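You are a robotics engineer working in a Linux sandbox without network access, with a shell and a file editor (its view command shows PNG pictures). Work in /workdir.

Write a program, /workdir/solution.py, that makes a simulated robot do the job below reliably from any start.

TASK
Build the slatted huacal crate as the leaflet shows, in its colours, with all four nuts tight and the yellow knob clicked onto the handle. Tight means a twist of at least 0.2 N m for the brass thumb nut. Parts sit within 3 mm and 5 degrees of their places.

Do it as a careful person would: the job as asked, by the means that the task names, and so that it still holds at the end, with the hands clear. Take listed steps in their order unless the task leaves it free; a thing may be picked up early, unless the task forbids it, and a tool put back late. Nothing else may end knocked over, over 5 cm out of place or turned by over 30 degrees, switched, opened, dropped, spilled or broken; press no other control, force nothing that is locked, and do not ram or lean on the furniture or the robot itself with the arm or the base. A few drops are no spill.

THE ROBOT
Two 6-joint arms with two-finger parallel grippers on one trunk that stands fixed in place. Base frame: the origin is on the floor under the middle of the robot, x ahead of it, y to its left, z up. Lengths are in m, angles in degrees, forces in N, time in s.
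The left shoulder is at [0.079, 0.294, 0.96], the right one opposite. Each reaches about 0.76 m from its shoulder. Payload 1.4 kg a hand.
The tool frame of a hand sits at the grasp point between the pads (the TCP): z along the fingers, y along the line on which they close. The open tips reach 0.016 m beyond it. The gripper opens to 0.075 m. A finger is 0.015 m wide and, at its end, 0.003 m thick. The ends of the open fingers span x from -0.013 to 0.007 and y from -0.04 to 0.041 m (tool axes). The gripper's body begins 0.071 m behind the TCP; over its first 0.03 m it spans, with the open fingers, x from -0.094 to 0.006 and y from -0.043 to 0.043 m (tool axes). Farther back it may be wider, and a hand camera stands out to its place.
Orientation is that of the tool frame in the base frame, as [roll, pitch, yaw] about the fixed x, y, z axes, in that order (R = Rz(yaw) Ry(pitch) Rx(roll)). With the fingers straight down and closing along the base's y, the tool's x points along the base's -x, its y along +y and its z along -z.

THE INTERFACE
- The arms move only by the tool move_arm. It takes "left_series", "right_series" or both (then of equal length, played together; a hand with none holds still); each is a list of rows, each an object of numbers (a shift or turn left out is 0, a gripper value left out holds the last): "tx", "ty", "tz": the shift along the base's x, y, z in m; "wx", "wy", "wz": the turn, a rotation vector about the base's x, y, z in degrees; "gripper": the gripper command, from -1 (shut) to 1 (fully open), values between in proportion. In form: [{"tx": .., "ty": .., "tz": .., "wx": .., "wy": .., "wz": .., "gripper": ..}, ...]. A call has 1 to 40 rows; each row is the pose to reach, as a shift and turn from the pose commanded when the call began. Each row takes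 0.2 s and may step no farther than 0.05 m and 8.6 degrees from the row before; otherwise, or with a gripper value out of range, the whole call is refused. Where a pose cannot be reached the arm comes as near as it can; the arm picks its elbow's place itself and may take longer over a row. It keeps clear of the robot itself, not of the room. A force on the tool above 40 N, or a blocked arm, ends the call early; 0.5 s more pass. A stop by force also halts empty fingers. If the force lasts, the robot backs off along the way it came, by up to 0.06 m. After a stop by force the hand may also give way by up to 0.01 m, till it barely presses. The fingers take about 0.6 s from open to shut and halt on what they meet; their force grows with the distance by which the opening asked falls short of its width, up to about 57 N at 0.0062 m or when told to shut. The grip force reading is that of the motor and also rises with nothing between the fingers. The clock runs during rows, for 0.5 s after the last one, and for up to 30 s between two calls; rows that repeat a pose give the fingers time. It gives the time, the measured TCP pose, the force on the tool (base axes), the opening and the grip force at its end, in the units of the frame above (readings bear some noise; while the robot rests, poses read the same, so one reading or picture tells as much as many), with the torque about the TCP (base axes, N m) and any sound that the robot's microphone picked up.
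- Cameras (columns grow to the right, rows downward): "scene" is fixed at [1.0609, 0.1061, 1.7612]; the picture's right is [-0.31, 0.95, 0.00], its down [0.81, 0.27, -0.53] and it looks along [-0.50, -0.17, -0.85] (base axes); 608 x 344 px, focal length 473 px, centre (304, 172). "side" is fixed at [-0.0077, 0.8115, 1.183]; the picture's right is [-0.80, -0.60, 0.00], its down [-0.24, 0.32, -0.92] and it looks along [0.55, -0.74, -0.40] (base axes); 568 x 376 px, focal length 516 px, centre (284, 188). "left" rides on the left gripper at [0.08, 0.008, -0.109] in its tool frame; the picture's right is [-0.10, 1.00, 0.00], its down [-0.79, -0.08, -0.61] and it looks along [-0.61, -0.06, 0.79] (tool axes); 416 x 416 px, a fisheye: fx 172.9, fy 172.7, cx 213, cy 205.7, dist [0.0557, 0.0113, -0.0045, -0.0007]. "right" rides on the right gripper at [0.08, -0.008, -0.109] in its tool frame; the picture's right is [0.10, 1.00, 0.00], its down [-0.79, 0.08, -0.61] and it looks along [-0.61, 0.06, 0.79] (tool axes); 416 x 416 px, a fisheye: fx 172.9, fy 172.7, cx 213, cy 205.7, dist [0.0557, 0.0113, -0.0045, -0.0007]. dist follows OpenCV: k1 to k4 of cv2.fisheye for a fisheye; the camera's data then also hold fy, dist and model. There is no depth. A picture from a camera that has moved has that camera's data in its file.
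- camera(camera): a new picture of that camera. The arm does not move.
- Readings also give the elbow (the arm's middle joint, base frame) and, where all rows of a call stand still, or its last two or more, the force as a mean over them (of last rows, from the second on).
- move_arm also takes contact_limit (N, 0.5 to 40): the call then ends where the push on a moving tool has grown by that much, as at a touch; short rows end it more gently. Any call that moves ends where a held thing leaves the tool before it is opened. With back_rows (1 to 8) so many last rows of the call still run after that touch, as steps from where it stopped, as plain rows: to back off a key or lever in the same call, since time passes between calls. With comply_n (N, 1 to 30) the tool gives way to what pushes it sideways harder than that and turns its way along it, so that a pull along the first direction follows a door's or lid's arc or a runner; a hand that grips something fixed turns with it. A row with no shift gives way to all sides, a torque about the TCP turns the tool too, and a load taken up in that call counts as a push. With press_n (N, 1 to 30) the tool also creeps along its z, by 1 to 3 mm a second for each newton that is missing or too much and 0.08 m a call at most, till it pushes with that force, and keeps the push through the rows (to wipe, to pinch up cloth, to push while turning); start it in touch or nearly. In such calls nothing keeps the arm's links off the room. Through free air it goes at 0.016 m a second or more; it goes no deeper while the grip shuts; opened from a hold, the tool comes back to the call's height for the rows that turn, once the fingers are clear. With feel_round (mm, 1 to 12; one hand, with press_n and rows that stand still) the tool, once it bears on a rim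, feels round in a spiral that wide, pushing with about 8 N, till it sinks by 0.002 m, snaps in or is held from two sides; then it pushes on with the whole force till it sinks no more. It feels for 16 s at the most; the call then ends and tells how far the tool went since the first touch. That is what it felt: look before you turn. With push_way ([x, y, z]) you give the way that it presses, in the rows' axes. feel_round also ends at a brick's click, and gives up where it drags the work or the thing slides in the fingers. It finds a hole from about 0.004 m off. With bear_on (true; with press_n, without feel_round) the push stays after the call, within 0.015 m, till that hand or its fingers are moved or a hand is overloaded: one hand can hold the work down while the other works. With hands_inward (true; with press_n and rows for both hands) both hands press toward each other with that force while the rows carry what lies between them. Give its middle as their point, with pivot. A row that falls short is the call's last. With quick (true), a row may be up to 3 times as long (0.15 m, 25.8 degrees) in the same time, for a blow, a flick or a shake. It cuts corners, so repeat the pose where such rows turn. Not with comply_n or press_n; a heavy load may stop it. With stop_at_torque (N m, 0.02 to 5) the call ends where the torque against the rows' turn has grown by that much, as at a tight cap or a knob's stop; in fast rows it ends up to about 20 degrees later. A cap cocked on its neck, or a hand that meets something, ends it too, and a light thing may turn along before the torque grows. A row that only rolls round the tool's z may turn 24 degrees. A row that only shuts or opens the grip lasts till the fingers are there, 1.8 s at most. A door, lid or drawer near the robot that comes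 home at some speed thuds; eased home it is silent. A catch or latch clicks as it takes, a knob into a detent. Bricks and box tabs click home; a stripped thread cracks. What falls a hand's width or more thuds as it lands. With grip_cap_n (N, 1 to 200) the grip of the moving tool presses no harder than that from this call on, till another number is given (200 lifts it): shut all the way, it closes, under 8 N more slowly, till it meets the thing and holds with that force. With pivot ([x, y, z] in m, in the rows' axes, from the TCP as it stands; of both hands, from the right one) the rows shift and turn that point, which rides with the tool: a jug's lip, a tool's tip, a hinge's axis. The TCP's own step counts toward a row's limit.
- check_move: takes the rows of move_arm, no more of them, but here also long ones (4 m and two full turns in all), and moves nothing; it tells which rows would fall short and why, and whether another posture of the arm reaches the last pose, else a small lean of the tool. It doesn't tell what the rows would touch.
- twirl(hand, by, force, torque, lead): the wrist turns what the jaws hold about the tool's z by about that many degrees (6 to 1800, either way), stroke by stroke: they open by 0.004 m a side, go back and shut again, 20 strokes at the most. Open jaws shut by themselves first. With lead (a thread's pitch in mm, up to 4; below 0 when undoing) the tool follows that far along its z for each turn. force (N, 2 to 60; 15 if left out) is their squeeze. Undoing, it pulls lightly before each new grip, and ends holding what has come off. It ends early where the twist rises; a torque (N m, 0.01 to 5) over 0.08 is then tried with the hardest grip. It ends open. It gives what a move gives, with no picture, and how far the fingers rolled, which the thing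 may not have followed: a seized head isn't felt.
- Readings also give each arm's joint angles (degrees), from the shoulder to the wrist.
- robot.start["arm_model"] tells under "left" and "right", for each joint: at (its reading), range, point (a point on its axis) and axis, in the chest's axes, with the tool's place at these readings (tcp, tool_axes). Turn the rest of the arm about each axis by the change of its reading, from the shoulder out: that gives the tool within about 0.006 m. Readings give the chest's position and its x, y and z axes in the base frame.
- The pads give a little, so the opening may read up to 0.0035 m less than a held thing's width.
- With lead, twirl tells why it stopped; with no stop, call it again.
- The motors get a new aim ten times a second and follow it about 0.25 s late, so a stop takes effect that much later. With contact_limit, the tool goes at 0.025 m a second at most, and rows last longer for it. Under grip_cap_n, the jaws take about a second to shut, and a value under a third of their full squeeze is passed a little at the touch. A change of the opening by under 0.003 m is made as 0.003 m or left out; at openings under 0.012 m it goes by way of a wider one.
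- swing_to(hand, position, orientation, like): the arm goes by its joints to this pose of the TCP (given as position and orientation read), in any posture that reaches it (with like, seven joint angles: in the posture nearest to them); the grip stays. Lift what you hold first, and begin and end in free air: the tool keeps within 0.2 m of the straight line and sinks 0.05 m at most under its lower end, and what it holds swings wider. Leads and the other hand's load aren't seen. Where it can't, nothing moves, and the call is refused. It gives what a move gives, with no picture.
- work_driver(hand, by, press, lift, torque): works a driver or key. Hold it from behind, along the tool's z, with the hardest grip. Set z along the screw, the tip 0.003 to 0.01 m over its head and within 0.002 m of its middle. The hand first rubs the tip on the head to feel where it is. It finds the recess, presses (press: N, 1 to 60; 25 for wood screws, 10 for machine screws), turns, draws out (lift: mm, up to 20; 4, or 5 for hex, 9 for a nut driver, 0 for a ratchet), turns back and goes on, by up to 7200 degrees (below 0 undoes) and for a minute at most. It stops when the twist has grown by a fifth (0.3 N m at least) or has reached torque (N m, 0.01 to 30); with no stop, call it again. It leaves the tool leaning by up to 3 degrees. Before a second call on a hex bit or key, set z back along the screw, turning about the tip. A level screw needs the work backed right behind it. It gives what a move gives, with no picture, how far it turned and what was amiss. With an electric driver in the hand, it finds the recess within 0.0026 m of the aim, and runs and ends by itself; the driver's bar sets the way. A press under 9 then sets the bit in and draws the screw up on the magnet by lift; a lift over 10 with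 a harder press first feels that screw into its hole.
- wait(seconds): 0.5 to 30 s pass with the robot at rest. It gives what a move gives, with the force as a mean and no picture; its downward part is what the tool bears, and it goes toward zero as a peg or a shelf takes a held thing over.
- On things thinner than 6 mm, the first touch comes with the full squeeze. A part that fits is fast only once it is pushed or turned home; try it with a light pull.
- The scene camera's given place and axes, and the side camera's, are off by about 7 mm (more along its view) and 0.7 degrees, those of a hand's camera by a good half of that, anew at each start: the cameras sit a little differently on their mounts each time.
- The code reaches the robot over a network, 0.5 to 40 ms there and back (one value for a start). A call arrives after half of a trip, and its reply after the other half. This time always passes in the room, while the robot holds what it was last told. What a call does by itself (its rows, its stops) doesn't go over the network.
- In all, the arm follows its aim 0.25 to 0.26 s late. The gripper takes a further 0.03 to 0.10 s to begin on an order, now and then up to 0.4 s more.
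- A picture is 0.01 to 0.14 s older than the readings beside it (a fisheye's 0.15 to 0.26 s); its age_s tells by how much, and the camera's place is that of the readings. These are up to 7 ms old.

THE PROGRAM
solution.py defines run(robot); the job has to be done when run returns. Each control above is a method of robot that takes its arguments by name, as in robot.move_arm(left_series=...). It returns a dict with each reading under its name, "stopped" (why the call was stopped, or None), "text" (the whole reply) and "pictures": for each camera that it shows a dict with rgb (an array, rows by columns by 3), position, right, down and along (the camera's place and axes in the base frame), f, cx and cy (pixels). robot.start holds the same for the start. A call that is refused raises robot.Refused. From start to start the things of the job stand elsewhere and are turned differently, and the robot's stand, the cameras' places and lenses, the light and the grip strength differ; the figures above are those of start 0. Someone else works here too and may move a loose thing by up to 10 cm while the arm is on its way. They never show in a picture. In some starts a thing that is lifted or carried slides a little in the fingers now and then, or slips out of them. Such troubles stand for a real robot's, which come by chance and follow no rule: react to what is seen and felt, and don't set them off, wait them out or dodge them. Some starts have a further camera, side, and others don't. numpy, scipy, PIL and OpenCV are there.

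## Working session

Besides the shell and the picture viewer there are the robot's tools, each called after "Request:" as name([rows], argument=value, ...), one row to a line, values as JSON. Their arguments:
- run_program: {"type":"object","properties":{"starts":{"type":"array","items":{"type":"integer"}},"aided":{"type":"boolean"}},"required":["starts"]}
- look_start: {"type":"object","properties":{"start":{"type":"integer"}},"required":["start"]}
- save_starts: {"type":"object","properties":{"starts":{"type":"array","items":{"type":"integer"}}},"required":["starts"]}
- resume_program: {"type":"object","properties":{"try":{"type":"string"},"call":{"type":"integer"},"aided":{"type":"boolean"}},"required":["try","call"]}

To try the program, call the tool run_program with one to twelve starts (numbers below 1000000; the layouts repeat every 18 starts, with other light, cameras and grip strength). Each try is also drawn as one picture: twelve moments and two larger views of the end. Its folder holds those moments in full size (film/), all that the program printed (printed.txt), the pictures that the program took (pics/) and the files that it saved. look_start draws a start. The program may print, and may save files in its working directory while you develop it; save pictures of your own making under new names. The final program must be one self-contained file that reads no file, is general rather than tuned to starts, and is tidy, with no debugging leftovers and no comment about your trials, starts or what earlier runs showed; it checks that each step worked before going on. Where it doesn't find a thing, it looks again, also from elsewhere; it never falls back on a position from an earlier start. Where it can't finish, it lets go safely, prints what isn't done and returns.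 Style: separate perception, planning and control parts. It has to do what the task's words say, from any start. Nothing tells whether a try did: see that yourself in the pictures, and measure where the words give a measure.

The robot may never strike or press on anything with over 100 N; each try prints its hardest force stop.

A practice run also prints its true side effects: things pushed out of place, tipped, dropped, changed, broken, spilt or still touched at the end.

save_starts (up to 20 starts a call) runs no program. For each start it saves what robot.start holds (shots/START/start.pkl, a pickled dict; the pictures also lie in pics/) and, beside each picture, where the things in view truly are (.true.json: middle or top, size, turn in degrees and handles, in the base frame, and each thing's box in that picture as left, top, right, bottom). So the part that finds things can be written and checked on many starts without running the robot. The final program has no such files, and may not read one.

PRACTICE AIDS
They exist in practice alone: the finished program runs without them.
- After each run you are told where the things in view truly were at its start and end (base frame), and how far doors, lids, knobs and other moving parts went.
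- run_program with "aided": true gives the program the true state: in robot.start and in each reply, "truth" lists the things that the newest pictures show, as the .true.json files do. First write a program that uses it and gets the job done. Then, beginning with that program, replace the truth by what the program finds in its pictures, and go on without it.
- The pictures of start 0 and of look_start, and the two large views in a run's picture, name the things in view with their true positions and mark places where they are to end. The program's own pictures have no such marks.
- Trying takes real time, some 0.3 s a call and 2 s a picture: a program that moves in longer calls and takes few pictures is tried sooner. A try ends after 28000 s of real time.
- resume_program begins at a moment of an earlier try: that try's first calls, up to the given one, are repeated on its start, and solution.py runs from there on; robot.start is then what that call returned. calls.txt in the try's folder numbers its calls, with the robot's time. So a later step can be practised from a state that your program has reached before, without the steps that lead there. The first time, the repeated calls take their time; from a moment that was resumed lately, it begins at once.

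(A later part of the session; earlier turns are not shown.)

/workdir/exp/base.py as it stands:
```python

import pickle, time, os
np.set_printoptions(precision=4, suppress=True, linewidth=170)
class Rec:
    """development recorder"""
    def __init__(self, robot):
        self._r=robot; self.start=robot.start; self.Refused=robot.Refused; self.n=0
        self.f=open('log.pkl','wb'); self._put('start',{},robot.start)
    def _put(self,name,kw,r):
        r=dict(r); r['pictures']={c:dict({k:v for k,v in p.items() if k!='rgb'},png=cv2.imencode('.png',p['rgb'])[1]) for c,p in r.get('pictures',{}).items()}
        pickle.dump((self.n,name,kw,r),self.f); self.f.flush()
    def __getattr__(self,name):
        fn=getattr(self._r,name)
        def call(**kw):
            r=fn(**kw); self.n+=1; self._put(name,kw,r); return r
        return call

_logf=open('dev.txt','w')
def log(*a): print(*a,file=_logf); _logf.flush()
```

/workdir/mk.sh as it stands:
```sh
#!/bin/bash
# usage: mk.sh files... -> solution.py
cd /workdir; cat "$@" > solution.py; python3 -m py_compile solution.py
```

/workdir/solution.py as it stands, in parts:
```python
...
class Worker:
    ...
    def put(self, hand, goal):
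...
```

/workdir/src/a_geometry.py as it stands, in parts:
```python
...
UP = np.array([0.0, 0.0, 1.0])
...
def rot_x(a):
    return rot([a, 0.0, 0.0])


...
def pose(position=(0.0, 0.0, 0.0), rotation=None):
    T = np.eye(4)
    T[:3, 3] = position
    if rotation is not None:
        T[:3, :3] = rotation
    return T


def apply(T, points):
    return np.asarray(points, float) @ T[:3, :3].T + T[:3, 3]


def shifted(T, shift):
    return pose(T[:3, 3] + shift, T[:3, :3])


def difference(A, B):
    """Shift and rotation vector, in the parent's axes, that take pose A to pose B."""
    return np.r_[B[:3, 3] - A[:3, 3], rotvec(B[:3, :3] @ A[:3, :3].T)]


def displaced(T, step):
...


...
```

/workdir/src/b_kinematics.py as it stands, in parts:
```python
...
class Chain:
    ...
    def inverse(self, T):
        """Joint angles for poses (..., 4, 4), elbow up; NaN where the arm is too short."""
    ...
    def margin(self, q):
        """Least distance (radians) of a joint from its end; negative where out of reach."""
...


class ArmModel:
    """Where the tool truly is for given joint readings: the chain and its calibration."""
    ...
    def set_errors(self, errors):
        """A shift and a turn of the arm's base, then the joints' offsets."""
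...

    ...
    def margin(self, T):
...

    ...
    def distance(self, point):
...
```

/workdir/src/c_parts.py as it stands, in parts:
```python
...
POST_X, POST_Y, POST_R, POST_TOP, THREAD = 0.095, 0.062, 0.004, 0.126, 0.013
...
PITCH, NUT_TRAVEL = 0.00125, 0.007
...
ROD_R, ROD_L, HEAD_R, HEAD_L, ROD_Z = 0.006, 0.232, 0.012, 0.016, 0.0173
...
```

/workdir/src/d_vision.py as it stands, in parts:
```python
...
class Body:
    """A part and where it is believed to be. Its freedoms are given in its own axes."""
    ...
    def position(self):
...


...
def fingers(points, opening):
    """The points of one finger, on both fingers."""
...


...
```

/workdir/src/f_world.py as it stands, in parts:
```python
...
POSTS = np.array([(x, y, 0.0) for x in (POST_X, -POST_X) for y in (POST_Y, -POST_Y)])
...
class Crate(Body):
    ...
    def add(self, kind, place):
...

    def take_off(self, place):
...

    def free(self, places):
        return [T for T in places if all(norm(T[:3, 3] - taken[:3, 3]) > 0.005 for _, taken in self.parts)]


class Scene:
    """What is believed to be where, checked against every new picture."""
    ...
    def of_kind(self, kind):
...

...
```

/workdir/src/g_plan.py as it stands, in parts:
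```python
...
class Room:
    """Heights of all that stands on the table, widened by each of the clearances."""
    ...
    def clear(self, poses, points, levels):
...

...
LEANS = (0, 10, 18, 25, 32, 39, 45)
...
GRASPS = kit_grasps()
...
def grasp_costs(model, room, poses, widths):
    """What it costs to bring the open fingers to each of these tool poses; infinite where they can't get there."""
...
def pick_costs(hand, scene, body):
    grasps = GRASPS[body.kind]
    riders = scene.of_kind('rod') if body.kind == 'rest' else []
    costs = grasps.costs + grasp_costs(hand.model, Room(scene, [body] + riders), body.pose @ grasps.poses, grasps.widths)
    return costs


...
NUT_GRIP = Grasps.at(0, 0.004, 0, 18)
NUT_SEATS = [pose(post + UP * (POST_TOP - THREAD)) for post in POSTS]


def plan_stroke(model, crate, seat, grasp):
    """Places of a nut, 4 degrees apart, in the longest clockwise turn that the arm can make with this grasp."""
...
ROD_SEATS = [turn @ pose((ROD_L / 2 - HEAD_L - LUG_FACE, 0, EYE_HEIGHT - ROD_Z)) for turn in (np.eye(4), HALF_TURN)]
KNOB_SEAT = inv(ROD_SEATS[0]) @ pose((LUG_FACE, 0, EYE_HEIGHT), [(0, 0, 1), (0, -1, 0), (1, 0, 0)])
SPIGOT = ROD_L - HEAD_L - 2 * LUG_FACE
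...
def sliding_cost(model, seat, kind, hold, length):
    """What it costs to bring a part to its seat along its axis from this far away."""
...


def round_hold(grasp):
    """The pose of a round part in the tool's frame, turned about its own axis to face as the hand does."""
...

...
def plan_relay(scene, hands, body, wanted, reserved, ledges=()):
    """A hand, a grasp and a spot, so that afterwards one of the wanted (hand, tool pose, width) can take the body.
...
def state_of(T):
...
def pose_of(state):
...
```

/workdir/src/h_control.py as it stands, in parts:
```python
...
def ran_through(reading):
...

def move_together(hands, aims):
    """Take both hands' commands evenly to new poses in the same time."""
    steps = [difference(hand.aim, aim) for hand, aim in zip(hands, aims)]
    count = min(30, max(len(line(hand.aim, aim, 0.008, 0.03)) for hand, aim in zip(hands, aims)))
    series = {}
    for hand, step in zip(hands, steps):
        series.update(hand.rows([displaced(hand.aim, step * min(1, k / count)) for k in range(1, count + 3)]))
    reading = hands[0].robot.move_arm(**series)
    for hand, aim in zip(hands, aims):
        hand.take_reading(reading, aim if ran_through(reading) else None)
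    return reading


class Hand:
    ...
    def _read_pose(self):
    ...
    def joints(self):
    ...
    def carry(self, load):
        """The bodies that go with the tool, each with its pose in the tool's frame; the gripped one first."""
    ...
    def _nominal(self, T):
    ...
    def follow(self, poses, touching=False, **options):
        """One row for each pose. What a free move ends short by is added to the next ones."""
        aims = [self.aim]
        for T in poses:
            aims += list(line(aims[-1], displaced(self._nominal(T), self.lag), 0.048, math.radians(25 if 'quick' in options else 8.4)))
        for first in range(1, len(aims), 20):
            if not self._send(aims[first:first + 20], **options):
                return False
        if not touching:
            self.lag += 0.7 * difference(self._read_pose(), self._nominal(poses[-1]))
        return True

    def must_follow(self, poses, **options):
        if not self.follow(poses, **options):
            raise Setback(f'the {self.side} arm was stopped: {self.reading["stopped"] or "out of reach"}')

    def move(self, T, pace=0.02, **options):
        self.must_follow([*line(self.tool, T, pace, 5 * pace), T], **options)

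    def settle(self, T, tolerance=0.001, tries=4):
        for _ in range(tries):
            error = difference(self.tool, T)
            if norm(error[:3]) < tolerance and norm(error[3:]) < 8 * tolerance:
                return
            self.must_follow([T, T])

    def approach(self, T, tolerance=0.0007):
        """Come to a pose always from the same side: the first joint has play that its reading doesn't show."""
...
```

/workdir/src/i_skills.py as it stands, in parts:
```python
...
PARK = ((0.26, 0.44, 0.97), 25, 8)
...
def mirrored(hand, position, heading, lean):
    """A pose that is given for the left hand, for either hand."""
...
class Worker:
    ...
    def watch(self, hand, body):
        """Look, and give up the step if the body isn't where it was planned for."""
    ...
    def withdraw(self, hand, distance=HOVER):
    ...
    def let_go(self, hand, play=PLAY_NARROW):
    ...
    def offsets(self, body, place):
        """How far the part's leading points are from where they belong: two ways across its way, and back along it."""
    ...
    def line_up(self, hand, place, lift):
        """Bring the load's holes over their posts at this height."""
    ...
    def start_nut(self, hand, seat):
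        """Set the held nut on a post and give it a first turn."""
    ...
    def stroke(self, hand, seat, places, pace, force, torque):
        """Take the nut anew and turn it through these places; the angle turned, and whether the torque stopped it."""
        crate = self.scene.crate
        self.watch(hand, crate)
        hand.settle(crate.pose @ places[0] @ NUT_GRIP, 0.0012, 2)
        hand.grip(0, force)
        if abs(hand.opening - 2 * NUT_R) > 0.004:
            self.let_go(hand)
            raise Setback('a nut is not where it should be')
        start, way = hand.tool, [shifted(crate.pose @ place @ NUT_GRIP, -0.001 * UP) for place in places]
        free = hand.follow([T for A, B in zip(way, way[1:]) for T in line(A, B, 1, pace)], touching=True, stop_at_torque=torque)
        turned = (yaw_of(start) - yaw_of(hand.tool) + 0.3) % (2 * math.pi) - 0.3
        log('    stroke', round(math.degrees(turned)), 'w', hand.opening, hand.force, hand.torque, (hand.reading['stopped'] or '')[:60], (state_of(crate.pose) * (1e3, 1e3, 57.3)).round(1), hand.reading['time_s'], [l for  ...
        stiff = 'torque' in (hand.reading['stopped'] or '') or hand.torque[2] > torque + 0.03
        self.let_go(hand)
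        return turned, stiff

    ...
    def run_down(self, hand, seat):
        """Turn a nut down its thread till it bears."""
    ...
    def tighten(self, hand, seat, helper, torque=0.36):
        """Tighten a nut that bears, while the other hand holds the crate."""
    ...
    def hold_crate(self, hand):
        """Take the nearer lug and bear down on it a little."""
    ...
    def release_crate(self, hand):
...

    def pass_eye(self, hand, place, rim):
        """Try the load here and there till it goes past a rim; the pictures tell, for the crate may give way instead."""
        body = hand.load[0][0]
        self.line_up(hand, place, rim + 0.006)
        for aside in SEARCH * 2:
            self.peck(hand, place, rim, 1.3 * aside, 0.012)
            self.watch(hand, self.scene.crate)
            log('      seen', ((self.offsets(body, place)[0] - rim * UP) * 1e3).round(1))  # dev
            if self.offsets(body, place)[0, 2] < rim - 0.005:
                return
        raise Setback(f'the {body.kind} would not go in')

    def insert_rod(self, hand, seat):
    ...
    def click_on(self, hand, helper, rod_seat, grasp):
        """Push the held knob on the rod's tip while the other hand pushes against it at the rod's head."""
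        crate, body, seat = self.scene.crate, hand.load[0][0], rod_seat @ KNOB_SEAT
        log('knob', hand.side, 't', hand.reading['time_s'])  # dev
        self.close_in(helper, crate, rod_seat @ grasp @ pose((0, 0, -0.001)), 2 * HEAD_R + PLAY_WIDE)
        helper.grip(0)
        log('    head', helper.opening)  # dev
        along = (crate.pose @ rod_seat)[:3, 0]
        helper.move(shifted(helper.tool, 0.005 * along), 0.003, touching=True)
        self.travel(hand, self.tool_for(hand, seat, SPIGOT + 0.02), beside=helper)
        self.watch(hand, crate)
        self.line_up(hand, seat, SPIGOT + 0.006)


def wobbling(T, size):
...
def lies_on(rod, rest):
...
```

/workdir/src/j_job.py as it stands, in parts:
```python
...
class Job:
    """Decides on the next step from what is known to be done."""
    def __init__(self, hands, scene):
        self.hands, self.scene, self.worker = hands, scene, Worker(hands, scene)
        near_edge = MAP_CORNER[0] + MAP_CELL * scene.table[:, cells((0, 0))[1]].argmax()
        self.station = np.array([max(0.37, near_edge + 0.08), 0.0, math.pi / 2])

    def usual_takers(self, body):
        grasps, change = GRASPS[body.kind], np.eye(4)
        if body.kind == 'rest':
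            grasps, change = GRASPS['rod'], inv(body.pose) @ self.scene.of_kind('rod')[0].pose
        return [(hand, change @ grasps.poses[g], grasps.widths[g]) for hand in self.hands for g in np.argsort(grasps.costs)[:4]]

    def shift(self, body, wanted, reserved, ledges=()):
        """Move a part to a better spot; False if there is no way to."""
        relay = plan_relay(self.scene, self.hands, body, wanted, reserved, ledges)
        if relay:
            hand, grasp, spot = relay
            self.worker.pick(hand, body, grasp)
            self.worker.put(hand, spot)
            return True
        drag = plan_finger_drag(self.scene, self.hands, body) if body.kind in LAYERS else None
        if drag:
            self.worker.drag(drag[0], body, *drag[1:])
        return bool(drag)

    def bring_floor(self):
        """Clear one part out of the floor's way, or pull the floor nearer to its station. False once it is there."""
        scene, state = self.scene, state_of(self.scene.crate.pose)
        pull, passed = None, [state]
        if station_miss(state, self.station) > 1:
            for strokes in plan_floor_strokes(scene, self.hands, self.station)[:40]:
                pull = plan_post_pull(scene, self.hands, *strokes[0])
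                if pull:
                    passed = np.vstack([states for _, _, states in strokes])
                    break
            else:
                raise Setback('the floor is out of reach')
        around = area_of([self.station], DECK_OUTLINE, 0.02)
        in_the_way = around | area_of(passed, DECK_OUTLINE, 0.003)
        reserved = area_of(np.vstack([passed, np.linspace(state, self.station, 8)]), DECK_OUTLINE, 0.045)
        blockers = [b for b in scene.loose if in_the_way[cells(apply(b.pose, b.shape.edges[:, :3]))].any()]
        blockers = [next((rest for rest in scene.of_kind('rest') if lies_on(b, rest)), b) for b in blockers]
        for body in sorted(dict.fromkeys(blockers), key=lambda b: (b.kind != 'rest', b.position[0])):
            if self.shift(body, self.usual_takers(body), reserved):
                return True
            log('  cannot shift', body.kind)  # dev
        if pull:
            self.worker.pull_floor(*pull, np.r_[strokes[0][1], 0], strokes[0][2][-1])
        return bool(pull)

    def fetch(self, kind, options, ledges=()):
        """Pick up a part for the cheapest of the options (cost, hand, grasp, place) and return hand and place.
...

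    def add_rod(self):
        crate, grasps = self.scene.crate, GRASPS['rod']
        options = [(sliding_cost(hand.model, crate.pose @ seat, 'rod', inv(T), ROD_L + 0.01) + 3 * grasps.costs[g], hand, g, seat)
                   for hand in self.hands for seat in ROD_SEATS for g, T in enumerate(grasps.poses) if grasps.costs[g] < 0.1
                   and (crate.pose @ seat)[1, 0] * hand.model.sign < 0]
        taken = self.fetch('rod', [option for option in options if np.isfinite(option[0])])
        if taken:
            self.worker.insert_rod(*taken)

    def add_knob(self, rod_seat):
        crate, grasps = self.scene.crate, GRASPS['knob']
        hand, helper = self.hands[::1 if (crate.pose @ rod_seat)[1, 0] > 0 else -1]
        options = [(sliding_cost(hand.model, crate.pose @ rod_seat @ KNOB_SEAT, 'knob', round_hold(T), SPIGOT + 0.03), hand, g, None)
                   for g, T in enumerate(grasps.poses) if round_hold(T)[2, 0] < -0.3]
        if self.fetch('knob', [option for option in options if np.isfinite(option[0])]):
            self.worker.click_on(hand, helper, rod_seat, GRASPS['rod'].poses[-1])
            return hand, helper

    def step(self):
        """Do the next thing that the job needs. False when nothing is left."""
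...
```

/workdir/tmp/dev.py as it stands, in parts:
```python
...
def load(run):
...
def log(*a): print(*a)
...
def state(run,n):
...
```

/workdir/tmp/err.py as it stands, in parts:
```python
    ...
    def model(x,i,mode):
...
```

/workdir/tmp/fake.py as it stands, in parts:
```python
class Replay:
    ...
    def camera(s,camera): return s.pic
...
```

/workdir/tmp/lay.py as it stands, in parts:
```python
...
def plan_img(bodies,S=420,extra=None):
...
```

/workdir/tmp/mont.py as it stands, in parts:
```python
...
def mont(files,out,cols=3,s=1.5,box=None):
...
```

View /workdir/start0/pics/000_scene.png

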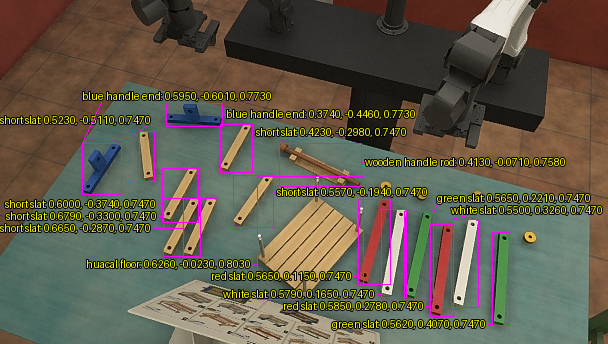

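```bash
cd /workdir && python3 - <<'EOF'
import re
p='src/i_skills.py'; s=open(p).read()
old="""        self.line_up(hand, seat, SPIGOT + 0.006)

"""
new="""        self.pass_eye(hand, seat, SPIGOT, 0.003)
        clicked = self.press_together(hand, helper, along)
        self.watch(hand, crate)
        log('      on', (self.offsets(body, seat)[0] * 1e3).round(1), hand.force, clicked)  # dev
        for h in (hand, helper):
            self.let_go(h)
        self.scene.loose.remove(body)
        crate.add('knob', seat)
        for h in (hand, helper):
            self.withdraw(h)

    def press_together(self, hand, helper, along):
        \"\"\"Push the hands toward each other, harder and harder, while both stay where they are; True at a click.\"\"\"
        pair, ways = (hand, helper), (-along, along)
        starts, aims = [h.tool for h in pair], [h.aim for h in pair]
        pushes = [np.zeros(6), np.zeros(6)]
        for _ in range(16):
            errors = [difference(h.tool, T) for h, T in zip(pair, starts)]
            closed = (errors[0] - errors[1])[:3] @ along
            errors[0][:3] -= closed * along
            for push, error, way in zip(pushes, errors, ways):
                push += 0.8 * error + np.r_[0.008 * way, 0, 0, 0]
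            reading = move_together(pair, [displaced(T, push) for T, push in zip(aims, pushes)])
            log('    press %.1f' % (closed * 1e3), *[(np.r_[e[:3] * 1e3, np.degrees(e[3:])]).round(1) for e in errors + pushes], hand.force, helper.force, reading['stopped'], heard(reading))  # dev
            if 'click' in heard(reading) or not ran_through(reading):
                break
        log(reading['text'])  # dev
        move_together(pair, [displaced(h._read_pose(), h.lag) for h in pair])
        return 'click' in heard(reading)

"""
assert old in s
s=s.replace(old,new)
s=s.replace("def pass_eye(self, hand, place, rim):","def pass_eye(self, hand, place, rim, depth=0.005):").replace("if self.offsets(body, place)[0, 2] < rim - 0.005:","if self.offsets(body, place)[0, 2] < rim - depth:")
open(p,'w').write(s)
p='src/h_control.py'; s=open(p).read()
s=s.replace("def move_together(","""def heard(reading):
    return ' '.join(line for line in reading['text'].lower().split('\\n') if 'sound' in line or 'click' in line)


def move_together(""")
open(p,'w').write(s)
p='src/j_job.py'; s=open(p).read()
s=s.replace("""    def add_rod(self):""","""    def add_nut(self, seats):
        crate, grasps, options = self.scene.crate, GRASPS['nut'], []
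        for hand, seat, (first, lean) in itertools.product(self.hands, seats, enumerate(LEANS)):
            stroke = len(plan_stroke(hand.model, crate, seat, grasps.poses[first])) if 18 <= lean <= 39 else 0
            if stroke >= 22:
                options += [(20 / stroke, hand, g, seat) for g in range(first, len(grasps.costs), len(LEANS))]
        taken = self.fetch('nut', options)
        if taken:
            self.worker.start_nut(*taken)

    def turner(self, seat):
        \"\"\"The hand that best turns the nut at this seat.\"\"\"
        crate = self.scene.crate
        return max(self.hands, key=lambda hand: len(plan_stroke(hand.model, crate, seat, NUT_GRIP))
                   - 100 * hand.model.distance(apply(crate.pose, seat[:3, 3])))

    def tighten_nuts(self, numbers):
        hand = self.turner(NUT_SEATS[numbers[0]])
        helper = next(h for h in self.hands if h is not hand)
        self.worker.hold_crate(helper)
        for number in [n for n in numbers if self.turner(NUT_SEATS[n]) is hand]:
            if self.worker.tighten(hand, NUT_SEATS[number], helper):
                self.tight.add(number)
            else:
                self.scene.crate.take_off(NUT_SEATS[number])
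                self.scene.crate.add('nut', STARTED_NUTS[number])
        self.worker.release_crate(helper)

    def add_rod(self):""")
s=s.replace("""            self.worker.click_on(hand, helper, rod_seat, GRASPS['rod'].poses[-1])
            return hand, helper
""","""            self.worker.click_on(hand, helper, rod_seat, GRASPS['rod'].poses[-1])
""")
s=s.replace("""                return True
        return False
""","""                return True
        seats = [seat for seat, started in zip(NUT_SEATS, STARTED_NUTS) if not crate.free([started])]
        slack = sorted(set(range(len(POSTS))) - self.tight)
        if seats:
            self.worker.run_down(self.turner(seats[0]), seats[0])
        elif crate.free(NUT_SEATS):
            self.add_nut(crate.free(NUT_SEATS))
        elif slack:
            self.tighten_nuts(slack)
        elif not crate.place_of('rod'):
            self.add_rod()
        elif not crate.place_of('knob'):
            self.add_knob(crate.place_of('rod')[0])
        else:
            return False
        return True
""")
s=s.replace("""        self.station = np.array([max(0.37, near_edge + 0.08), 0.0, math.pi / 2])
""","""        self.station = np.array([max(0.37, near_edge + 0.08), 0.0, math.pi / 2])
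        self.tight = set()
""")
open(p,'w').write(s)
p='src/f_world.py'; s=open(p).read()
s=s.replace("""    def free(self, places):""","""    def place_of(self, kind):
        return [place for own, place in self.parts if own == kind]

    def free(self, places):""")
open(p,'w').write(s)
p='src/g_plan.py'; s=open(p).read()
s=s.replace("""NUT_SEATS = [pose(post + UP * (POST_TOP - THREAD)) for post in POSTS]
""","""NUT_SEATS = [pose(post + UP * (POST_TOP - THREAD)) for post in POSTS]
STARTED_NUTS = [shifted(seat, NUT_TRAVEL * UP) for seat in NUT_SEATS]
""")
open(p,'w').write(s)
EOF
grep -n "return True" src/j_job.py; grep -rhi "sound" runs/0[12]*/calls.txt | head -3; python3 - <<'EOF'
exec(open('/workdir/tmp/dev.py').read())
L=load('018_start9')
seen=set()
for n,name,kw,r in L:
    ks=tuple(k for k in r if k not in('last',))
    if ks not in seen: seen.add(ks); print(n,name,ks)
    if 'sound' in r['text'].lower() or 'hear' in r['text'].lower(): print(n,r['text'][:300]); break
print(L[5][3]['text'])
EOF
```

```text
66:            return True
91:                return True
175:            return True
180:                return True
195:        return True
0 start ('stopped', 'text', 'time_s', 'left_position', 'left_orientation', 'left_force', 'left_torque', 'left_grip_width', 'left_grip_force', 'left_joint angles', 'left_elbow', 'right_position', 'right_orientation', 'right_force', 'right_torque', 'right_grip_width', 'right_grip_force', 'right_joint angles', 'right_elbow', 'chest position', 'chest axes', 'taken', 'truth', 'pictures', 'arm_model')
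730 move_arm ('stopped', 'text', 'time_s', 'left_position', 'left_orientation', 'left_force', 'left_torque', 'left_grip_width', 'left_grip_force', 'left_joint angles', 'left_elbow', 'right_position', 'right_orientation', 'right_force', 'right_torque', 'right_grip_width', 'right_grip_force', 'right_joint angles', 'right_elbow', "right joints allow a turn about the tool's z of", 'chest position', 'chest axes', 'truth', 'pictures')
731 move_arm ('stopped', 'text', 'time_s', 'left_position', 'left_orientation', 'left_force', 'left_torque', 'left_grip_width', 'left_grip_force', 'left_joint angles', 'left_elbow', 'right_position', 'right_orientation', 'right_force', 'right_torque', 'right_grip_width', 'right_grip_force', 'right_joint angles', 'right_elbow', "left joints allow a turn about the tool's z of", 'chest position', 'chest axes', 'truth', 'pictures')
732 camera ('stopped', 'text', 'taken', 'truth', 'pictures')
737 move_arm ('stopped', 'text', 'time_s', 'left_position', 'left_orientation', 'left_force', 'left_mean force', 'left_torque', 'left_grip_width', 'left_grip_force', 'left_joint angles', 'left_elbow', 'right_position', 'right_orientation', 'right_force', 'right_mean force', 'right_torque', 'right_grip_width', 'right_grip_force', 'right_joint angles', 'right_elbow', "left joints allow a turn about the tool's z of", 'chest position', 'chest axes', 'truth', 'pictures')
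891 move_arm ('stopped', 'text', 'time_s', 'left_position', 'left_orientation', 'left_force', 'left_torque', 'left_grip_width', 'left_grip_force', 'left_joint angles', 'left_elbow', 'right_position', 'right_orientation', 'right_force', 'right_torque', 'right_grip_width', 'right_grip_force', 'right_joint angles', 'right_elbow', "left joints allow a turn about the tool's z of", 'chest position', 'chest axes', 'stopped in row 4 (left hand)', 'truth', 'pictures')
taken
```

```bash
cd /workdir && cat > tmp/keys.py <<'EOF'
import pickle,glob,re,collections
c=collections.Counter()
for f in sorted(glob.glob('/workdir/runs/*/log.pkl')):
    h=open(f,'rb')
    while True:
        try: e=pickle.load(h)
        except Exception: break
        r=e[3]
        for l in r['text'].split('\n'):
            if not re.match(r'(left_|right_|time_s|chest|taken|left joints|right joints)',l): c[re.sub(r'-?[\d.]+','#',l)[:170]]+=1
for k,v in c.most_common(30): print(v,k)
EOF
python3 tmp/keys.py
```

```text
11 left hand out of reach, approached as far as the arm can: row # (row #: joint # at its end (# is at the shoulder); short by # m and # degrees)
8 fingers rolled: #
8 strokes: #
7 the left tool went since the first touch: [#, #, #]
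4 stopped: the jaws are shut, and hold nothing
4 stopped in row # (left hand): the torque grew by the amount asked; the commanded pose is now the measured one
2 stopped: the grip shut on nothing
1 stops so far: #
1 stopped in row # (right hand): the arm was blocked; the commanded pose is now the measured one
1 right hand out of reach, approached as far as the arm can: row # (row #: the arm would meet the robot's body; short by # m and # degrees)
1 heard: thud
```

```bash
cd /workdir && cat > tmp/keys.py <<'EOF'
import pickle,glob,re,collections
for f in sorted(glob.glob('/workdir/runs/01[2-9]*/log.pkl')+glob.glob('/workdir/runs/02*/log.pkl')):
    h=open(f,'rb')
    while True:
        try: e=pickle.load(h)
        except Exception: break
        r=e[3]
        if 'heard' in r['text']: print(f,e[0],e[1],repr(r.get('heard')))
EOF
python3 tmp/keys.py
python3 - <<'EOF'
p='/workdir/src/h_control.py'; s=open(p).read()
a=s.index("def heard("); b=s.index("def move_together(")
s=s[:a]+"""def heard(reading, sound):
    return sound in str(reading.get('heard', ''))


"""+s[b:]
open(p,'w').write(s)
p='/workdir/src/i_skills.py'; s=open(p).read()
s=s.replace("reading['stopped'], heard(reading))","reading['stopped'], reading.get('heard'))").replace("if 'click' in heard(reading) or","if heard(reading, 'click') or").replace("return 'click' in heard(reading)","return heard(reading, 'click')")
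s=s.replace("[l for l in hand.reading['text'].split('\\n') if 'sound' in l]","hand.reading.get('heard', '')")
open(p,'w').write(s)
EOF
cat > tmp/mock.py <<'EOF'
exec(open('/workdir/tmp/dev.py').read())
LOG=[]
def log(*a):
    if not str(a[0]).startswith('    '): LOG.append(a)
class MH(Hand):
    force=torque=np.zeros(3)
    def __init__(s,side):
        s.side=side; s.model=ArmModel(side); s.load=[]; s.lag=np.zeros(6); s.reading={'time_s':0,'stopped':None,'text':''}; s.w=0; s.aim=None; s.robot=None; s.mount=pose((.08,0,-.109))
        s.reading[side+'_force']=np.zeros(3)
    def _read_pose(s): return s.aim
    opening=property(lambda s:s.w)
    def _send(s,aims,opening=None,**kw):
        for a in aims:
            if s.model.chain.margin(s.model.chain.inverse(a))<-.02: LOG.append(('LIMIT',s.side,np.degrees(s.model.chain.inverse(a)).round())); break
        s.aim=aims[-1]; s.reading['time_s']+=len(aims)*.2+.5; s.carry(s.load)
        if opening is not None: s.w=opening or (getattr(s,'next_w',0) if 'grip_cap_n' in kw else 0)
        s.reading['stopped']='torque' if 'stop_at_torque' in kw else None
        return True
class MW(Worker):
    def pick(s,hand,body,g): hand.next_w=GRASPS[body.kind].widths[g]-.002; super().pick(hand,body,g)
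    def pull_floor(s,hand,*a): hand.next_w=.006; super().pull_floor(hand,*a)
    def stroke(s,hand,*a): hand.next_w=.025; return super().stroke(hand,*a)
    def hold_crate(s,hand,*a): hand.next_w=.032; return super().hold_crate(hand,*a)
    def click_on(s,hand,helper,*a): helper.next_w=.022; return super().click_on(hand,helper,*a)
    def press_together(s,*a): return True
Scene.look=lambda s,h,f=None:None
def mock_job(sc,H):
    J=Job(H,sc); J.worker=MW(H,sc); return J
def scene_of(s):
    d=pickle.load(open('/workdir/tmp/scenes.pkl','rb'))[s]; H=[MH('left'),MH('right')]
    for h,e in zip(H,d['errors']): h.model.set_errors(e); h.aim=h._nominal(mirrored(h,*PARK))
    return Scene([Body(k,T) for k,T in d['bodies']],d['table'],d['other']),H
def brief(a):
    if a[0]=='pick': return '%s:%s(%d,%d)'%(a[1][0],a[2],a[5]*1e3,a[6])
    if a[0]=='put': return '>%.2f,%.2f'%tuple(a[3][:2])
    if a[0]=='pull': return 'PULL%s%d'%(a[1][0],np.linalg.norm(a[3])*100)
    if a[0]=='drag': return 'DRAG%s-%s%d'%(a[1][0],a[2],np.linalg.norm(a[4])*100)
    if a[0]=='thread': return '#'
    if a[0] in('nut','run down','tighten','hold','rod','knob'): return a[0].upper()[:4].strip()+a[1][0]+(str(a[3]) if a[0]=='nut' else '')
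    return ' '.join(map(str,a))
if __name__=='__main__':
    exec(open('/workdir/tmp/lay.py').read().split("if __name__")[0].split('\n',1)[1]); ims=[]
    for s in map(int,sys.argv[1:]):
        sc,H=scene_of(s); J=mock_job(sc,H); LOG.clear(); t=time.time(); ims.append(plan_img(sc.bodies)); shown=False
        try:
            for k in range(80):
                if not J.step(): break
                if sc.crate.parts and not shown: ims.append(plan_img(sc.bodies)); shown=True
        except Setback as e: LOG.append(('SETBACK',e))
        if not shown: ims.append(plan_img(sc.bodies))
        ims.append(plan_img(sc.bodies))
        print(s,'cpu %.0f robot %.0f'%(time.time()-t,sum(h.reading['time_s'] for h in H)),' '.join(map(brief,LOG)))
    mont(ims,'/workdir/tmp/a.png',3,.8)
EOF
python3 tmp/mock.py 0 9
```

```text
/workdir/runs/013_start9/log.pkl 752 twirl 'thud'
0 cpu 24 robot 1115 r:rest(70,18) >0.40,-0.60 l:nut(0,0) >0.40,0.30 l:red(-47,45) >0.38,0.46 PULLr16 PULLr16 PULLr4 r:short(0,25) # r:short(0,25) # l:red(-5,18) # l:red(-5,18) # r:short(0,18) # r:short(0,25) # l:white(-5,18) # l:white(-5,18) # r:short(0,32) # r:short(0,39) # l:green(-5,18) # l:green(-5,18) # r:blue(0,18) # r:blue(0,39) # l:nut(0,18) NUTl53 RUNl l:nut(0,18) NUTl53 RUNr l:nut(0,18) NUTl52 RUNl l:nut(0,32) NUTl29 RUNr HOLDr TIGHl TIGHl HOLDl TIGHr TIGHr r:rod(-110,32) RODr l:knob(0,39) >0.40,0.30 l:knob(0,30) KNOBl
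9 cpu 26 robot 1090 r:rest(-70,10) >0.32,-0.44 l:nut(0,0) >0.40,0.30 PULLr9 PULLl16 r:short(0,25) # r:short(0,25) # l:red(5,18) # l:red(-5,18) # r:short(0,18) # r:short(0,25) # l:white(-5,18) # l:white(-5,18) # r:short(0,18) # r:short(0,39) # l:green(-5,18) # l:green(5,25) # r:blue(0,18) # r:blue(0,25) # l:nut(0,18) NUTl53 RUNl l:nut(0,18) NUTl53 RUNl l:nut(0,18) NUTl50 RUNr l:nut(0,32) NUTl28 RUNr HOLDr TIGHl TIGHl HOLDl TIGHr TIGHr r:rod(-110,39) >0.40,0.30 l:rod(-110,32) RODl r:knob(0,30) KNOBr
```

```bash
cd /workdir && cat > tmp/r1.py <<'EOF'
exec(open('/workdir/tmp/dev.py').read())
J=state('011_start9',729); crate=J.scene.crate; print(state_of(crate.pose))
g=GRASPS['rod']; h=J.hands[1]
for seat in ROD_SEATS:
  if (crate.pose@seat)[1,0]*h.model.sign<0:
    for j in (4,5,6):
        for bank in (-30,-15,0,15,30,45):
            S=crate.pose@seat@pose((0,0,ROD_Z),rot_x(np.radians(bank)))@pose((0,0,-ROD_Z))
            P=np.array([S@pose((-gap,0,0))@g.poses[j] for gap in (ROD_L+.01,.12,0)])
            print(LEANS[j],bank,np.degrees(h.model.joints(P)).round().astype(int).tolist(),np.degrees(h.model.margin(P)).round())
for b in J.scene.loose: print(b.kind,state_of(b.pose))
print([ (h.side,pick_costs(h,J.scene,J.scene.of_kind('rod')[0])) for h in J.hands])
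EOF
python3 tmp/r1.py
```

```text
[ 0.37  -0.008  1.494]
32 -30 [[-31, -9, 138, 39, -40, -121], [2, -19, 149, 17, -28, -84], [31, -9, 143, 4, -10, -59]] [-3. 16. 26.]
32 -15 [[-27, 1, 125, 54, -34, -117], [1, -8, 134, 35, -30, -84], [26, -1, 129, 23, -20, -59]] [ 1. 27. 34.]
32 0 [[-23, 13, 111, 68, -29, -112], [0, 6, 118, 53, -32, -85], [22, 9, 115, 40, -28, -60]] [ 6. 33. 44.]
32 15 [[-21, 25, 96, 82, -26, -108], [0, 19, 103, 70, -33, -86], [19, 22, 99, 58, -35, -63]] [ 6. 18. 30.]
32 30 [[-19, 39, 81, 97, -23, -104], [-1, 34, 88, 87, -34, -87], [16, 36, 83, 77, -40, -67]] [-9.  1. 11.]
32 45 [[-18, 53, 65, 112, -22, -101], [-1, 48, 72, 103, -34, -88], [15, 51, 65, 97, -44, -72]] [-24. -15.  -9.]
39 -30 [[-35, -3, 134, 46, -47, -131], [-3, -17, 149, 18, -38, -89], [27, -10, 146, -1, -20, -62]] [-13.  18.  25.]
39 -15 [[-30, 6, 122, 59, -40, -124], [-4, -6, 134, 36, -38, -89], [22, -3, 133, 18, -28, -61]] [-6. 29. 32.]
39 0 [[-27, 16, 108, 72, -35, -118], [-4, 7, 119, 53, -39, -90], [19, 8, 119, 35, -35, -61]] [-0. 28. 43.]
39 15 [[-24, 28, 94, 86, -31, -113], [-4, 20, 104, 70, -39, -90], [16, 20, 104, 54, -41, -64]] [ 2. 18. 34.]
39 30 [[-23, 40, 80, 99, -28, -108], [-4, 34, 90, 86, -39, -90], [14, 33, 88, 72, -46, -67]] [-11.   2.  16.]
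39 45 [[-21, 54, 65, 113, -26, -103], [-4, 47, 75, 102, -39, -90], [12, 48, 71, 92, -50, -72]] [-25. -14.  -4.]
45 -30 [[-38, 4, 130, 54, -51, -140], [-8, -14, 148, 19, -46, -95], [23, -10, 149, -5, -28, -64]] [-22.  21.  25.]
45 -15 [[-33, 11, 118, 65, -44, -131], [-8, -4, 134, 38, -45, -95], [19, -3, 136, 14, -35, -62]] [-13.  23.  32.]
45 0 [[-30, 20, 106, 77, -39, -124], [-7, 8, 120, 55, -44, -94], [16, 7, 122, 31, -41, -63]] [-6. 24. 42.]
45 15 [[-27, 30, 93, 89, -35, -117], [-7, 21, 105, 71, -44, -94], [13, 19, 108, 50, -47, -64]] [-1. 17. 38.]
45 30 [[-25, 42, 80, 101, -32, -111], [-7, 34, 91, 86, -44, -93], [12, 32, 93, 68, -51, -68]] [-13.   2.  20.]
45 45 [[-24, 54, 66, 114, -30, -106], [-7, 47, 78, 102, -43, -92], [10, 46, 77, 88, -54, -72]] [-26. -14.  -0.]
rod [ 0.301 -0.309 -1.561]
rest [ 0.3   -0.309 -1.562]
nut [0.4   0.299 0.524]
knob [ 0.356 -0.341  0.004]
nut [0.335 0.418 0.015]
nut [0.368 0.476 0.015]
nut [0.315 0.304 0.015]
[('left', array([inf, inf, inf, inf, inf, inf, inf])), ('right', array([0.691,   inf,   inf,   inf,   inf,   inf,   inf]))]
```

```bash
cd /workdir && python3 - <<'EOF'
p='src/j_job.py'; s=open(p).read()
old=s[s.index("    def usual_takers"):s.index("        relay = plan_relay(")]
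new='''    def usual_takers(self, body):
        grasps = GRASPS[body.kind]
        if body.kind == 'rod':
            return [(hand, grasps.poses[g], grasps.widths[g]) for _, hand, g, _ in self.rod_options(pose_of(self.station))]
        return [(hand, grasps.poses[g], grasps.widths[g]) for hand in self.hands for g in np.argsort(grasps.costs)[:4]]

    def shift(self, body, wanted, reserved, ledges=()):
        """Move a part to a better spot, the rod together with its rest; False if there is no way to."""
        for rest in [rest for rest in self.scene.of_kind('rest') if lies_on(body, rest)]:
            body, wanted = rest, [(hand, inv(rest.pose) @ body.pose @ T, width) for hand, T, width in wanted]
'''
s=s.replace(old,new)
s=s.replace("""        blockers = [next((rest for rest in scene.of_kind('rest') if lies_on(b, rest)), b) for b in blockers]
        for body in sorted(dict.fromkeys(blockers), key=lambda b: (b.kind != 'rest', b.position[0])):""",
"""        blockers = [next((rod for rod in scene.of_kind('rod') if lies_on(rod, b)), b) for b in blockers]
        for body in sorted(dict.fromkeys(blockers), key=lambda b: (b.kind != 'rod', b.position[0])):""")
old=s[s.index("    def add_rod"):s.index("    def add_knob")]
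new='''    def rod_options(self, crate_pose):
        """The hand leans so far that its camera sees the rod's tip between the fingers."""
        grasps = GRASPS['rod']
        options = [(sliding_cost(hand.model, crate_pose @ seat, 'rod', inv(T), ROD_L + 0.01), hand, g, seat)
                   for hand in self.hands for seat in ROD_SEATS for g, T in enumerate(grasps.poses)
                   if LEANS[g] > 30 and (crate_pose @ seat)[1, 0] * hand.model.sign < 0]
        return [option for option in options if np.isfinite(option[0])]

    def add_rod(self):
        taken = self.fetch('rod', self.rod_options(self.scene.crate.pose))
        if taken:
            self.worker.insert_rod(*taken)

'''
s=s.replace(old,new)
s=s.replace("near_edge + 0.08), 0.0, math.pi / 2])","near_edge + 0.08), 0.035, math.pi / 2])")
open(p,'w').write(s)
EOF
cat > tmp/r2.py <<'EOF'
exec(open('/workdir/tmp/mock.py').read().split("if __name__=='__main__':")[0])
def mocked(run,n):
    J=state(run,n); H=[MH('left'),MH('right')]
    for h,o in zip(H,J.hands): h.model=o.model; h.aim=o._read_pose(); h.w=o.opening
    K=mock_job(J.scene,H); K.worker.away=[h for h in H if h.side in [a.side for a in J.worker.away]]; return K
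for run,n in (('011_start9',729),('011_start0',728)):
    J=mocked(run,n); LOG.clear(); print(state_of(J.scene.crate.pose),[(b.kind,state_of(b.pose)) for b in J.scene.loose if b.kind!='nut'])
    try:
        while not J.scene.crate.place_of('rod'): J.add_rod()
        while not J.scene.crate.place_of('knob'): J.add_knob(J.scene.crate.place_of('rod')[0])
    except Setback as e: LOG.append(('SETBACK',e))
    print(' '.join(map(brief,LOG)))
EOF
python3 tmp/r2.py
```

```text
[ 0.37  -0.008  1.494] [('rod', array([ 0.301, -0.309, -1.561])), ('rest', array([ 0.3  , -0.309, -1.562])), ('knob', array([ 0.356, -0.341,  0.004]))]
r:rest(70,18) >0.40,-0.30 r:rod(-110,32) RODr r:knob(0,0) >0.28,0.16 SETBACK a pose is out of reach
[0.385 0.005 1.595] [('rod', array([ 0.423, -0.621, -0.521])), ('rest', array([ 0.424, -0.622, -0.523])), ('knob', array([ 0.347, -0.234,  0.011]))]
r:rod(-110,32) RODr l:knob(0,32) >0.36,0.26 SETBACK a pose is out of reach
```

```bash
cd /workdir && cat >> tmp/r2.py <<'EOF'
    h=J.hands[0]; crate=J.scene.crate; seat=crate.place_of('rod')[0]@KNOB_SEAT
    g=GRASPS['knob']
    for k in range(3):
        hold=round_hold(g.poses[k])
        P=np.array([crate.pose@seat@pose((0,0,gap))@inv(hold) for gap in (0.04,0)])
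        print(P[:,:3,3],np.degrees(h.model.joints(P)).round())
    print([b.kind for b,_ in h.load], h.tool, np.degrees(h.joints))
EOF
python3 tmp/r2.py; cat > tmp/r3.py <<'EOF'
exec(open('/workdir/tmp/r2.py').read().split('for run,n in')[0])
J=mocked('011_start0',728)
while not J.scene.crate.place_of('rod'): J.add_rod()
while not J.scene.crate.place_of('knob'): J.add_knob(J.scene.crate.place_of('rod')[0])
EOF
python3 tmp/r3.py 2>&1 | grep -v '^    ' | tail -12
```

```text
[ 0.37  -0.008  1.494] [('rod', array([ 0.301, -0.309, -1.561])), ('rest', array([ 0.3  , -0.309, -1.562])), ('knob', array([ 0.356, -0.341,  0.004]))]
r:rest(70,18) >0.40,-0.30 r:rod(-110,32) RODr r:knob(0,0) >0.28,0.16 SETBACK a pose is out of reach
[[0.382 0.152 0.895]
 [0.379 0.113 0.895]] [[ -8.  17. 111.  46.  54.  84.]
 [-14.  16. 113.  37.  53.  73.]]
[[0.382 0.153 0.894]
 [0.379 0.113 0.894]] [[ -4.  20. 112.  47.  62.  89.]
 [-11.  18. 116.  34.  62.  75.]]
[[0.382 0.153 0.893]
 [0.379 0.114 0.893]] [[ -2.  24. 111.  50.  70.  97.]
 [ -8.  20. 117.  31.  70.  78.]]
[] [[-0.898 -0.417  0.14   0.264]
 [-0.414  0.909  0.055  0.439]
 [-0.15  -0.009 -0.989  0.973]
 [ 0.     0.     0.     1.   ]] [ 33.852  -3.643 109.247  64.718   3.702   8.041]
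[0.385 0.005 1.595] [('rod', array([ 0.423, -0.621, -0.521])), ('rest', array([ 0.424, -0.622, -0.523])), ('knob', array([ 0.347, -0.234,  0.011]))]
r:rod(-110,32) RODr l:knob(0,32) >0.36,0.26 SETBACK a pose is out of reach
[[0.381 0.166 0.895]
 [0.382 0.126 0.895]] [[ -6.  13. 117.  38.  51.  78.]
 [-13.  12. 119.  28.  50.  67.]]
[[0.381 0.167 0.894]
 [0.382 0.127 0.894]] [[ -2.  15. 119.  37.  59.  82.]
 [ -9.  13. 122.  23.  58.  68.]]
[[0.381 0.167 0.893]
 [0.382 0.127 0.893]] [[  1.  18. 119.  37.  67.  88.]
 [ -7.  15. 125.  18.  66.  69.]]
['knob'] [[-0.432  0.86   0.27   0.34 ]
 [ 0.73   0.51  -0.456 -0.222]
 [-0.53  -0.    -0.848  0.804]
 [ 0.     0.     0.     1.   ]] [-62.59   60.877  53.273  29.076  -0.942  -4.363]
Traceback (most recent call last):
  File "/workdir/tmp/r3.py", line 4, in <module>
  File "/workdir/src/j_job.py", line 174, in add_knob
  File "/workdir/src/j_job.py", line 116, in fetch
  File "/workdir/src/j_job.py", line 67, in shift
  File "/workdir/src/i_skills.py", line 104, in put
  File "/workdir/src/i_skills.py", line 38, in travel
  File "/workdir/src/i_skills.py", line 43, in go
  File "/workdir/src/g_plan.py", line 93, in plan_route
Setback: a pose is out of reach
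```

```bash
cd /workdir && python3 - <<'EOF'
p='src/j_job.py'; s=open(p).read()
s=s.replace("""            self.worker.put(hand, spot)
""","""            self.worker.put(hand, pose(spot[:3, 3], (spot @ GRASPS[body.kind].poses[grasp] @ hand.hold)[:3, :3]))
""")
open(p,'w').write(s)
p='src/g_plan.py'; s=open(p).read()
s=s.replace("""    costs = grasps.costs + grasp_costs(hand.model, Room(scene, [body] + riders), body.pose @ grasps.poses, grasps.widths)
    return costs
""","""    costs = grasp_costs(hand.model, Room(scene, [body] + riders), body.pose @ grasps.poses, grasps.widths)
    return costs + grasps.costs + 5 * max(0.0, hand.model.distance(body.position) - 0.5)
""")
open(p,'w').write(s)
EOF
python3 tmp/r2.py | grep ROD
cat > exp/e11.py <<'EOF'
STEPS=30; MAXBAD=2
RESUME=[('011_start9',729),('011_start0',728)]
_step=Job.step
def step(self):
    crate=self.scene.crate
    if 'start9' not in os.getcwd(): return _step(self)
    if not crate.place_of('rod'): self.add_rod()
    elif not crate.place_of('knob'): self.add_knob(crate.place_of('rod')[0])
    else:
        self.hands[0].robot.camera(camera='scene'); return False
    return True
Job.step=step
EOF
./mk.sh src/[a-j]_*.py exp/base.py exp/run.py exp/e11.py
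```

```text
r:rest(70,18) >0.40,-0.30 r:rod(-110,32) RODr r:knob(0,0) >0.28,0.16 l:knob(0,30) KNOBl
r:rod(-110,32) RODr r:knob(0,0) >0.32,-0.16 l:knob(0,30) KNOBl
```

Request:
resume_program(try="011_start9", call=729, aided=true)

```text
start 9: the program ran to its end; ended at 1144 s after 168 calls; force stops 0; side effects: hu handle is still touched; hu knob is still touched; picture: runs/021_start9/film.png
truly, at the start (base frame, m): huacal floor middle [0.537, -0.002, 0.803], turned 43.0 degrees; short slat middle [0.549, -0.172, 0.747], turned -2.0 degrees; short slat middle [0.554, -0.23, 0.747], turned -2.0 degrees; red slat middle [0.584, 0.317, 0.747], turned 4.0 degrees; red slat middle [0.529, 0.166, 0.747], turned -3.0 degrees; short slat middle [0.557, -0.28, 0.747], turned -3.0 degrees; short slat middle [0.537, -0.329, 0.747], turned 5.0 degrees; white slat middle [0.515, 0.218, 0.747], turned 0.0 degrees; white slat middle [0.545, 0.419, 0.747], turned 5.0 degrees; short slat middle [0.659, -0.413, 0.747], turned -176.0 degrees; short slat middle [0.478, -0.403, 0.747], turned -15.0 degrees; green slat middle [0.572, 0.52, 0.747], turned 162.0 degrees; green slat middle [0.537, 0.265, 0.747], turned 2.0 degrees; blue handle end middle [0.413, -0.257, 0.773], turned -105.0 degrees; blue handle end middle [0.346, -0.216, 0.773], turned 98.0 degrees; wooden handle rod middle [0.356, 0.092, 0.758], turned -172.0 degrees
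truly, at the end (base frame, m): huacal floor middle [0.379, 0.063, 0.803], turned 83.0 degrees; short slat middle [0.368, -0.032, 0.791], turned -6.0 degrees; short slat middle [0.391, 0.156, 0.791], turned -6.0 degrees; red slat middle [0.441, 0.056, 0.777], turned -97.0 degrees; red slat middle [0.318, 0.069, 0.777], turned -97.0 degrees; short slat middle [0.368, -0.031, 0.763], turned -6.0 degrees; short slat middle [0.369, -0.033, 0.819], turned -7.0 degrees; white slat middle [0.318, 0.07, 0.805], turned -96.0 degrees; white slat middle [0.441, 0.055, 0.805], turned -97.0 degrees; short slat middle [0.39, 0.158, 0.819], turned 173.0 degrees; short slat middle [0.39, 0.157, 0.763], turned -7.0 degrees; green slat middle [0.44, 0.054, 0.833], turned 83.0 degrees; green slat middle [0.318, 0.069, 0.833], turned -97.0 degrees; blue handle end middle [0.367, -0.032, 0.873], turned -7.0 degrees; blue handle end middle [0.391, 0.153, 0.874], turned 173.0 degrees; wooden handle rod middle [0.37, 0.004, 0.886], turned 144.0 degrees
setback 897 the floor part is not where it was
parts 15 calls 897
```

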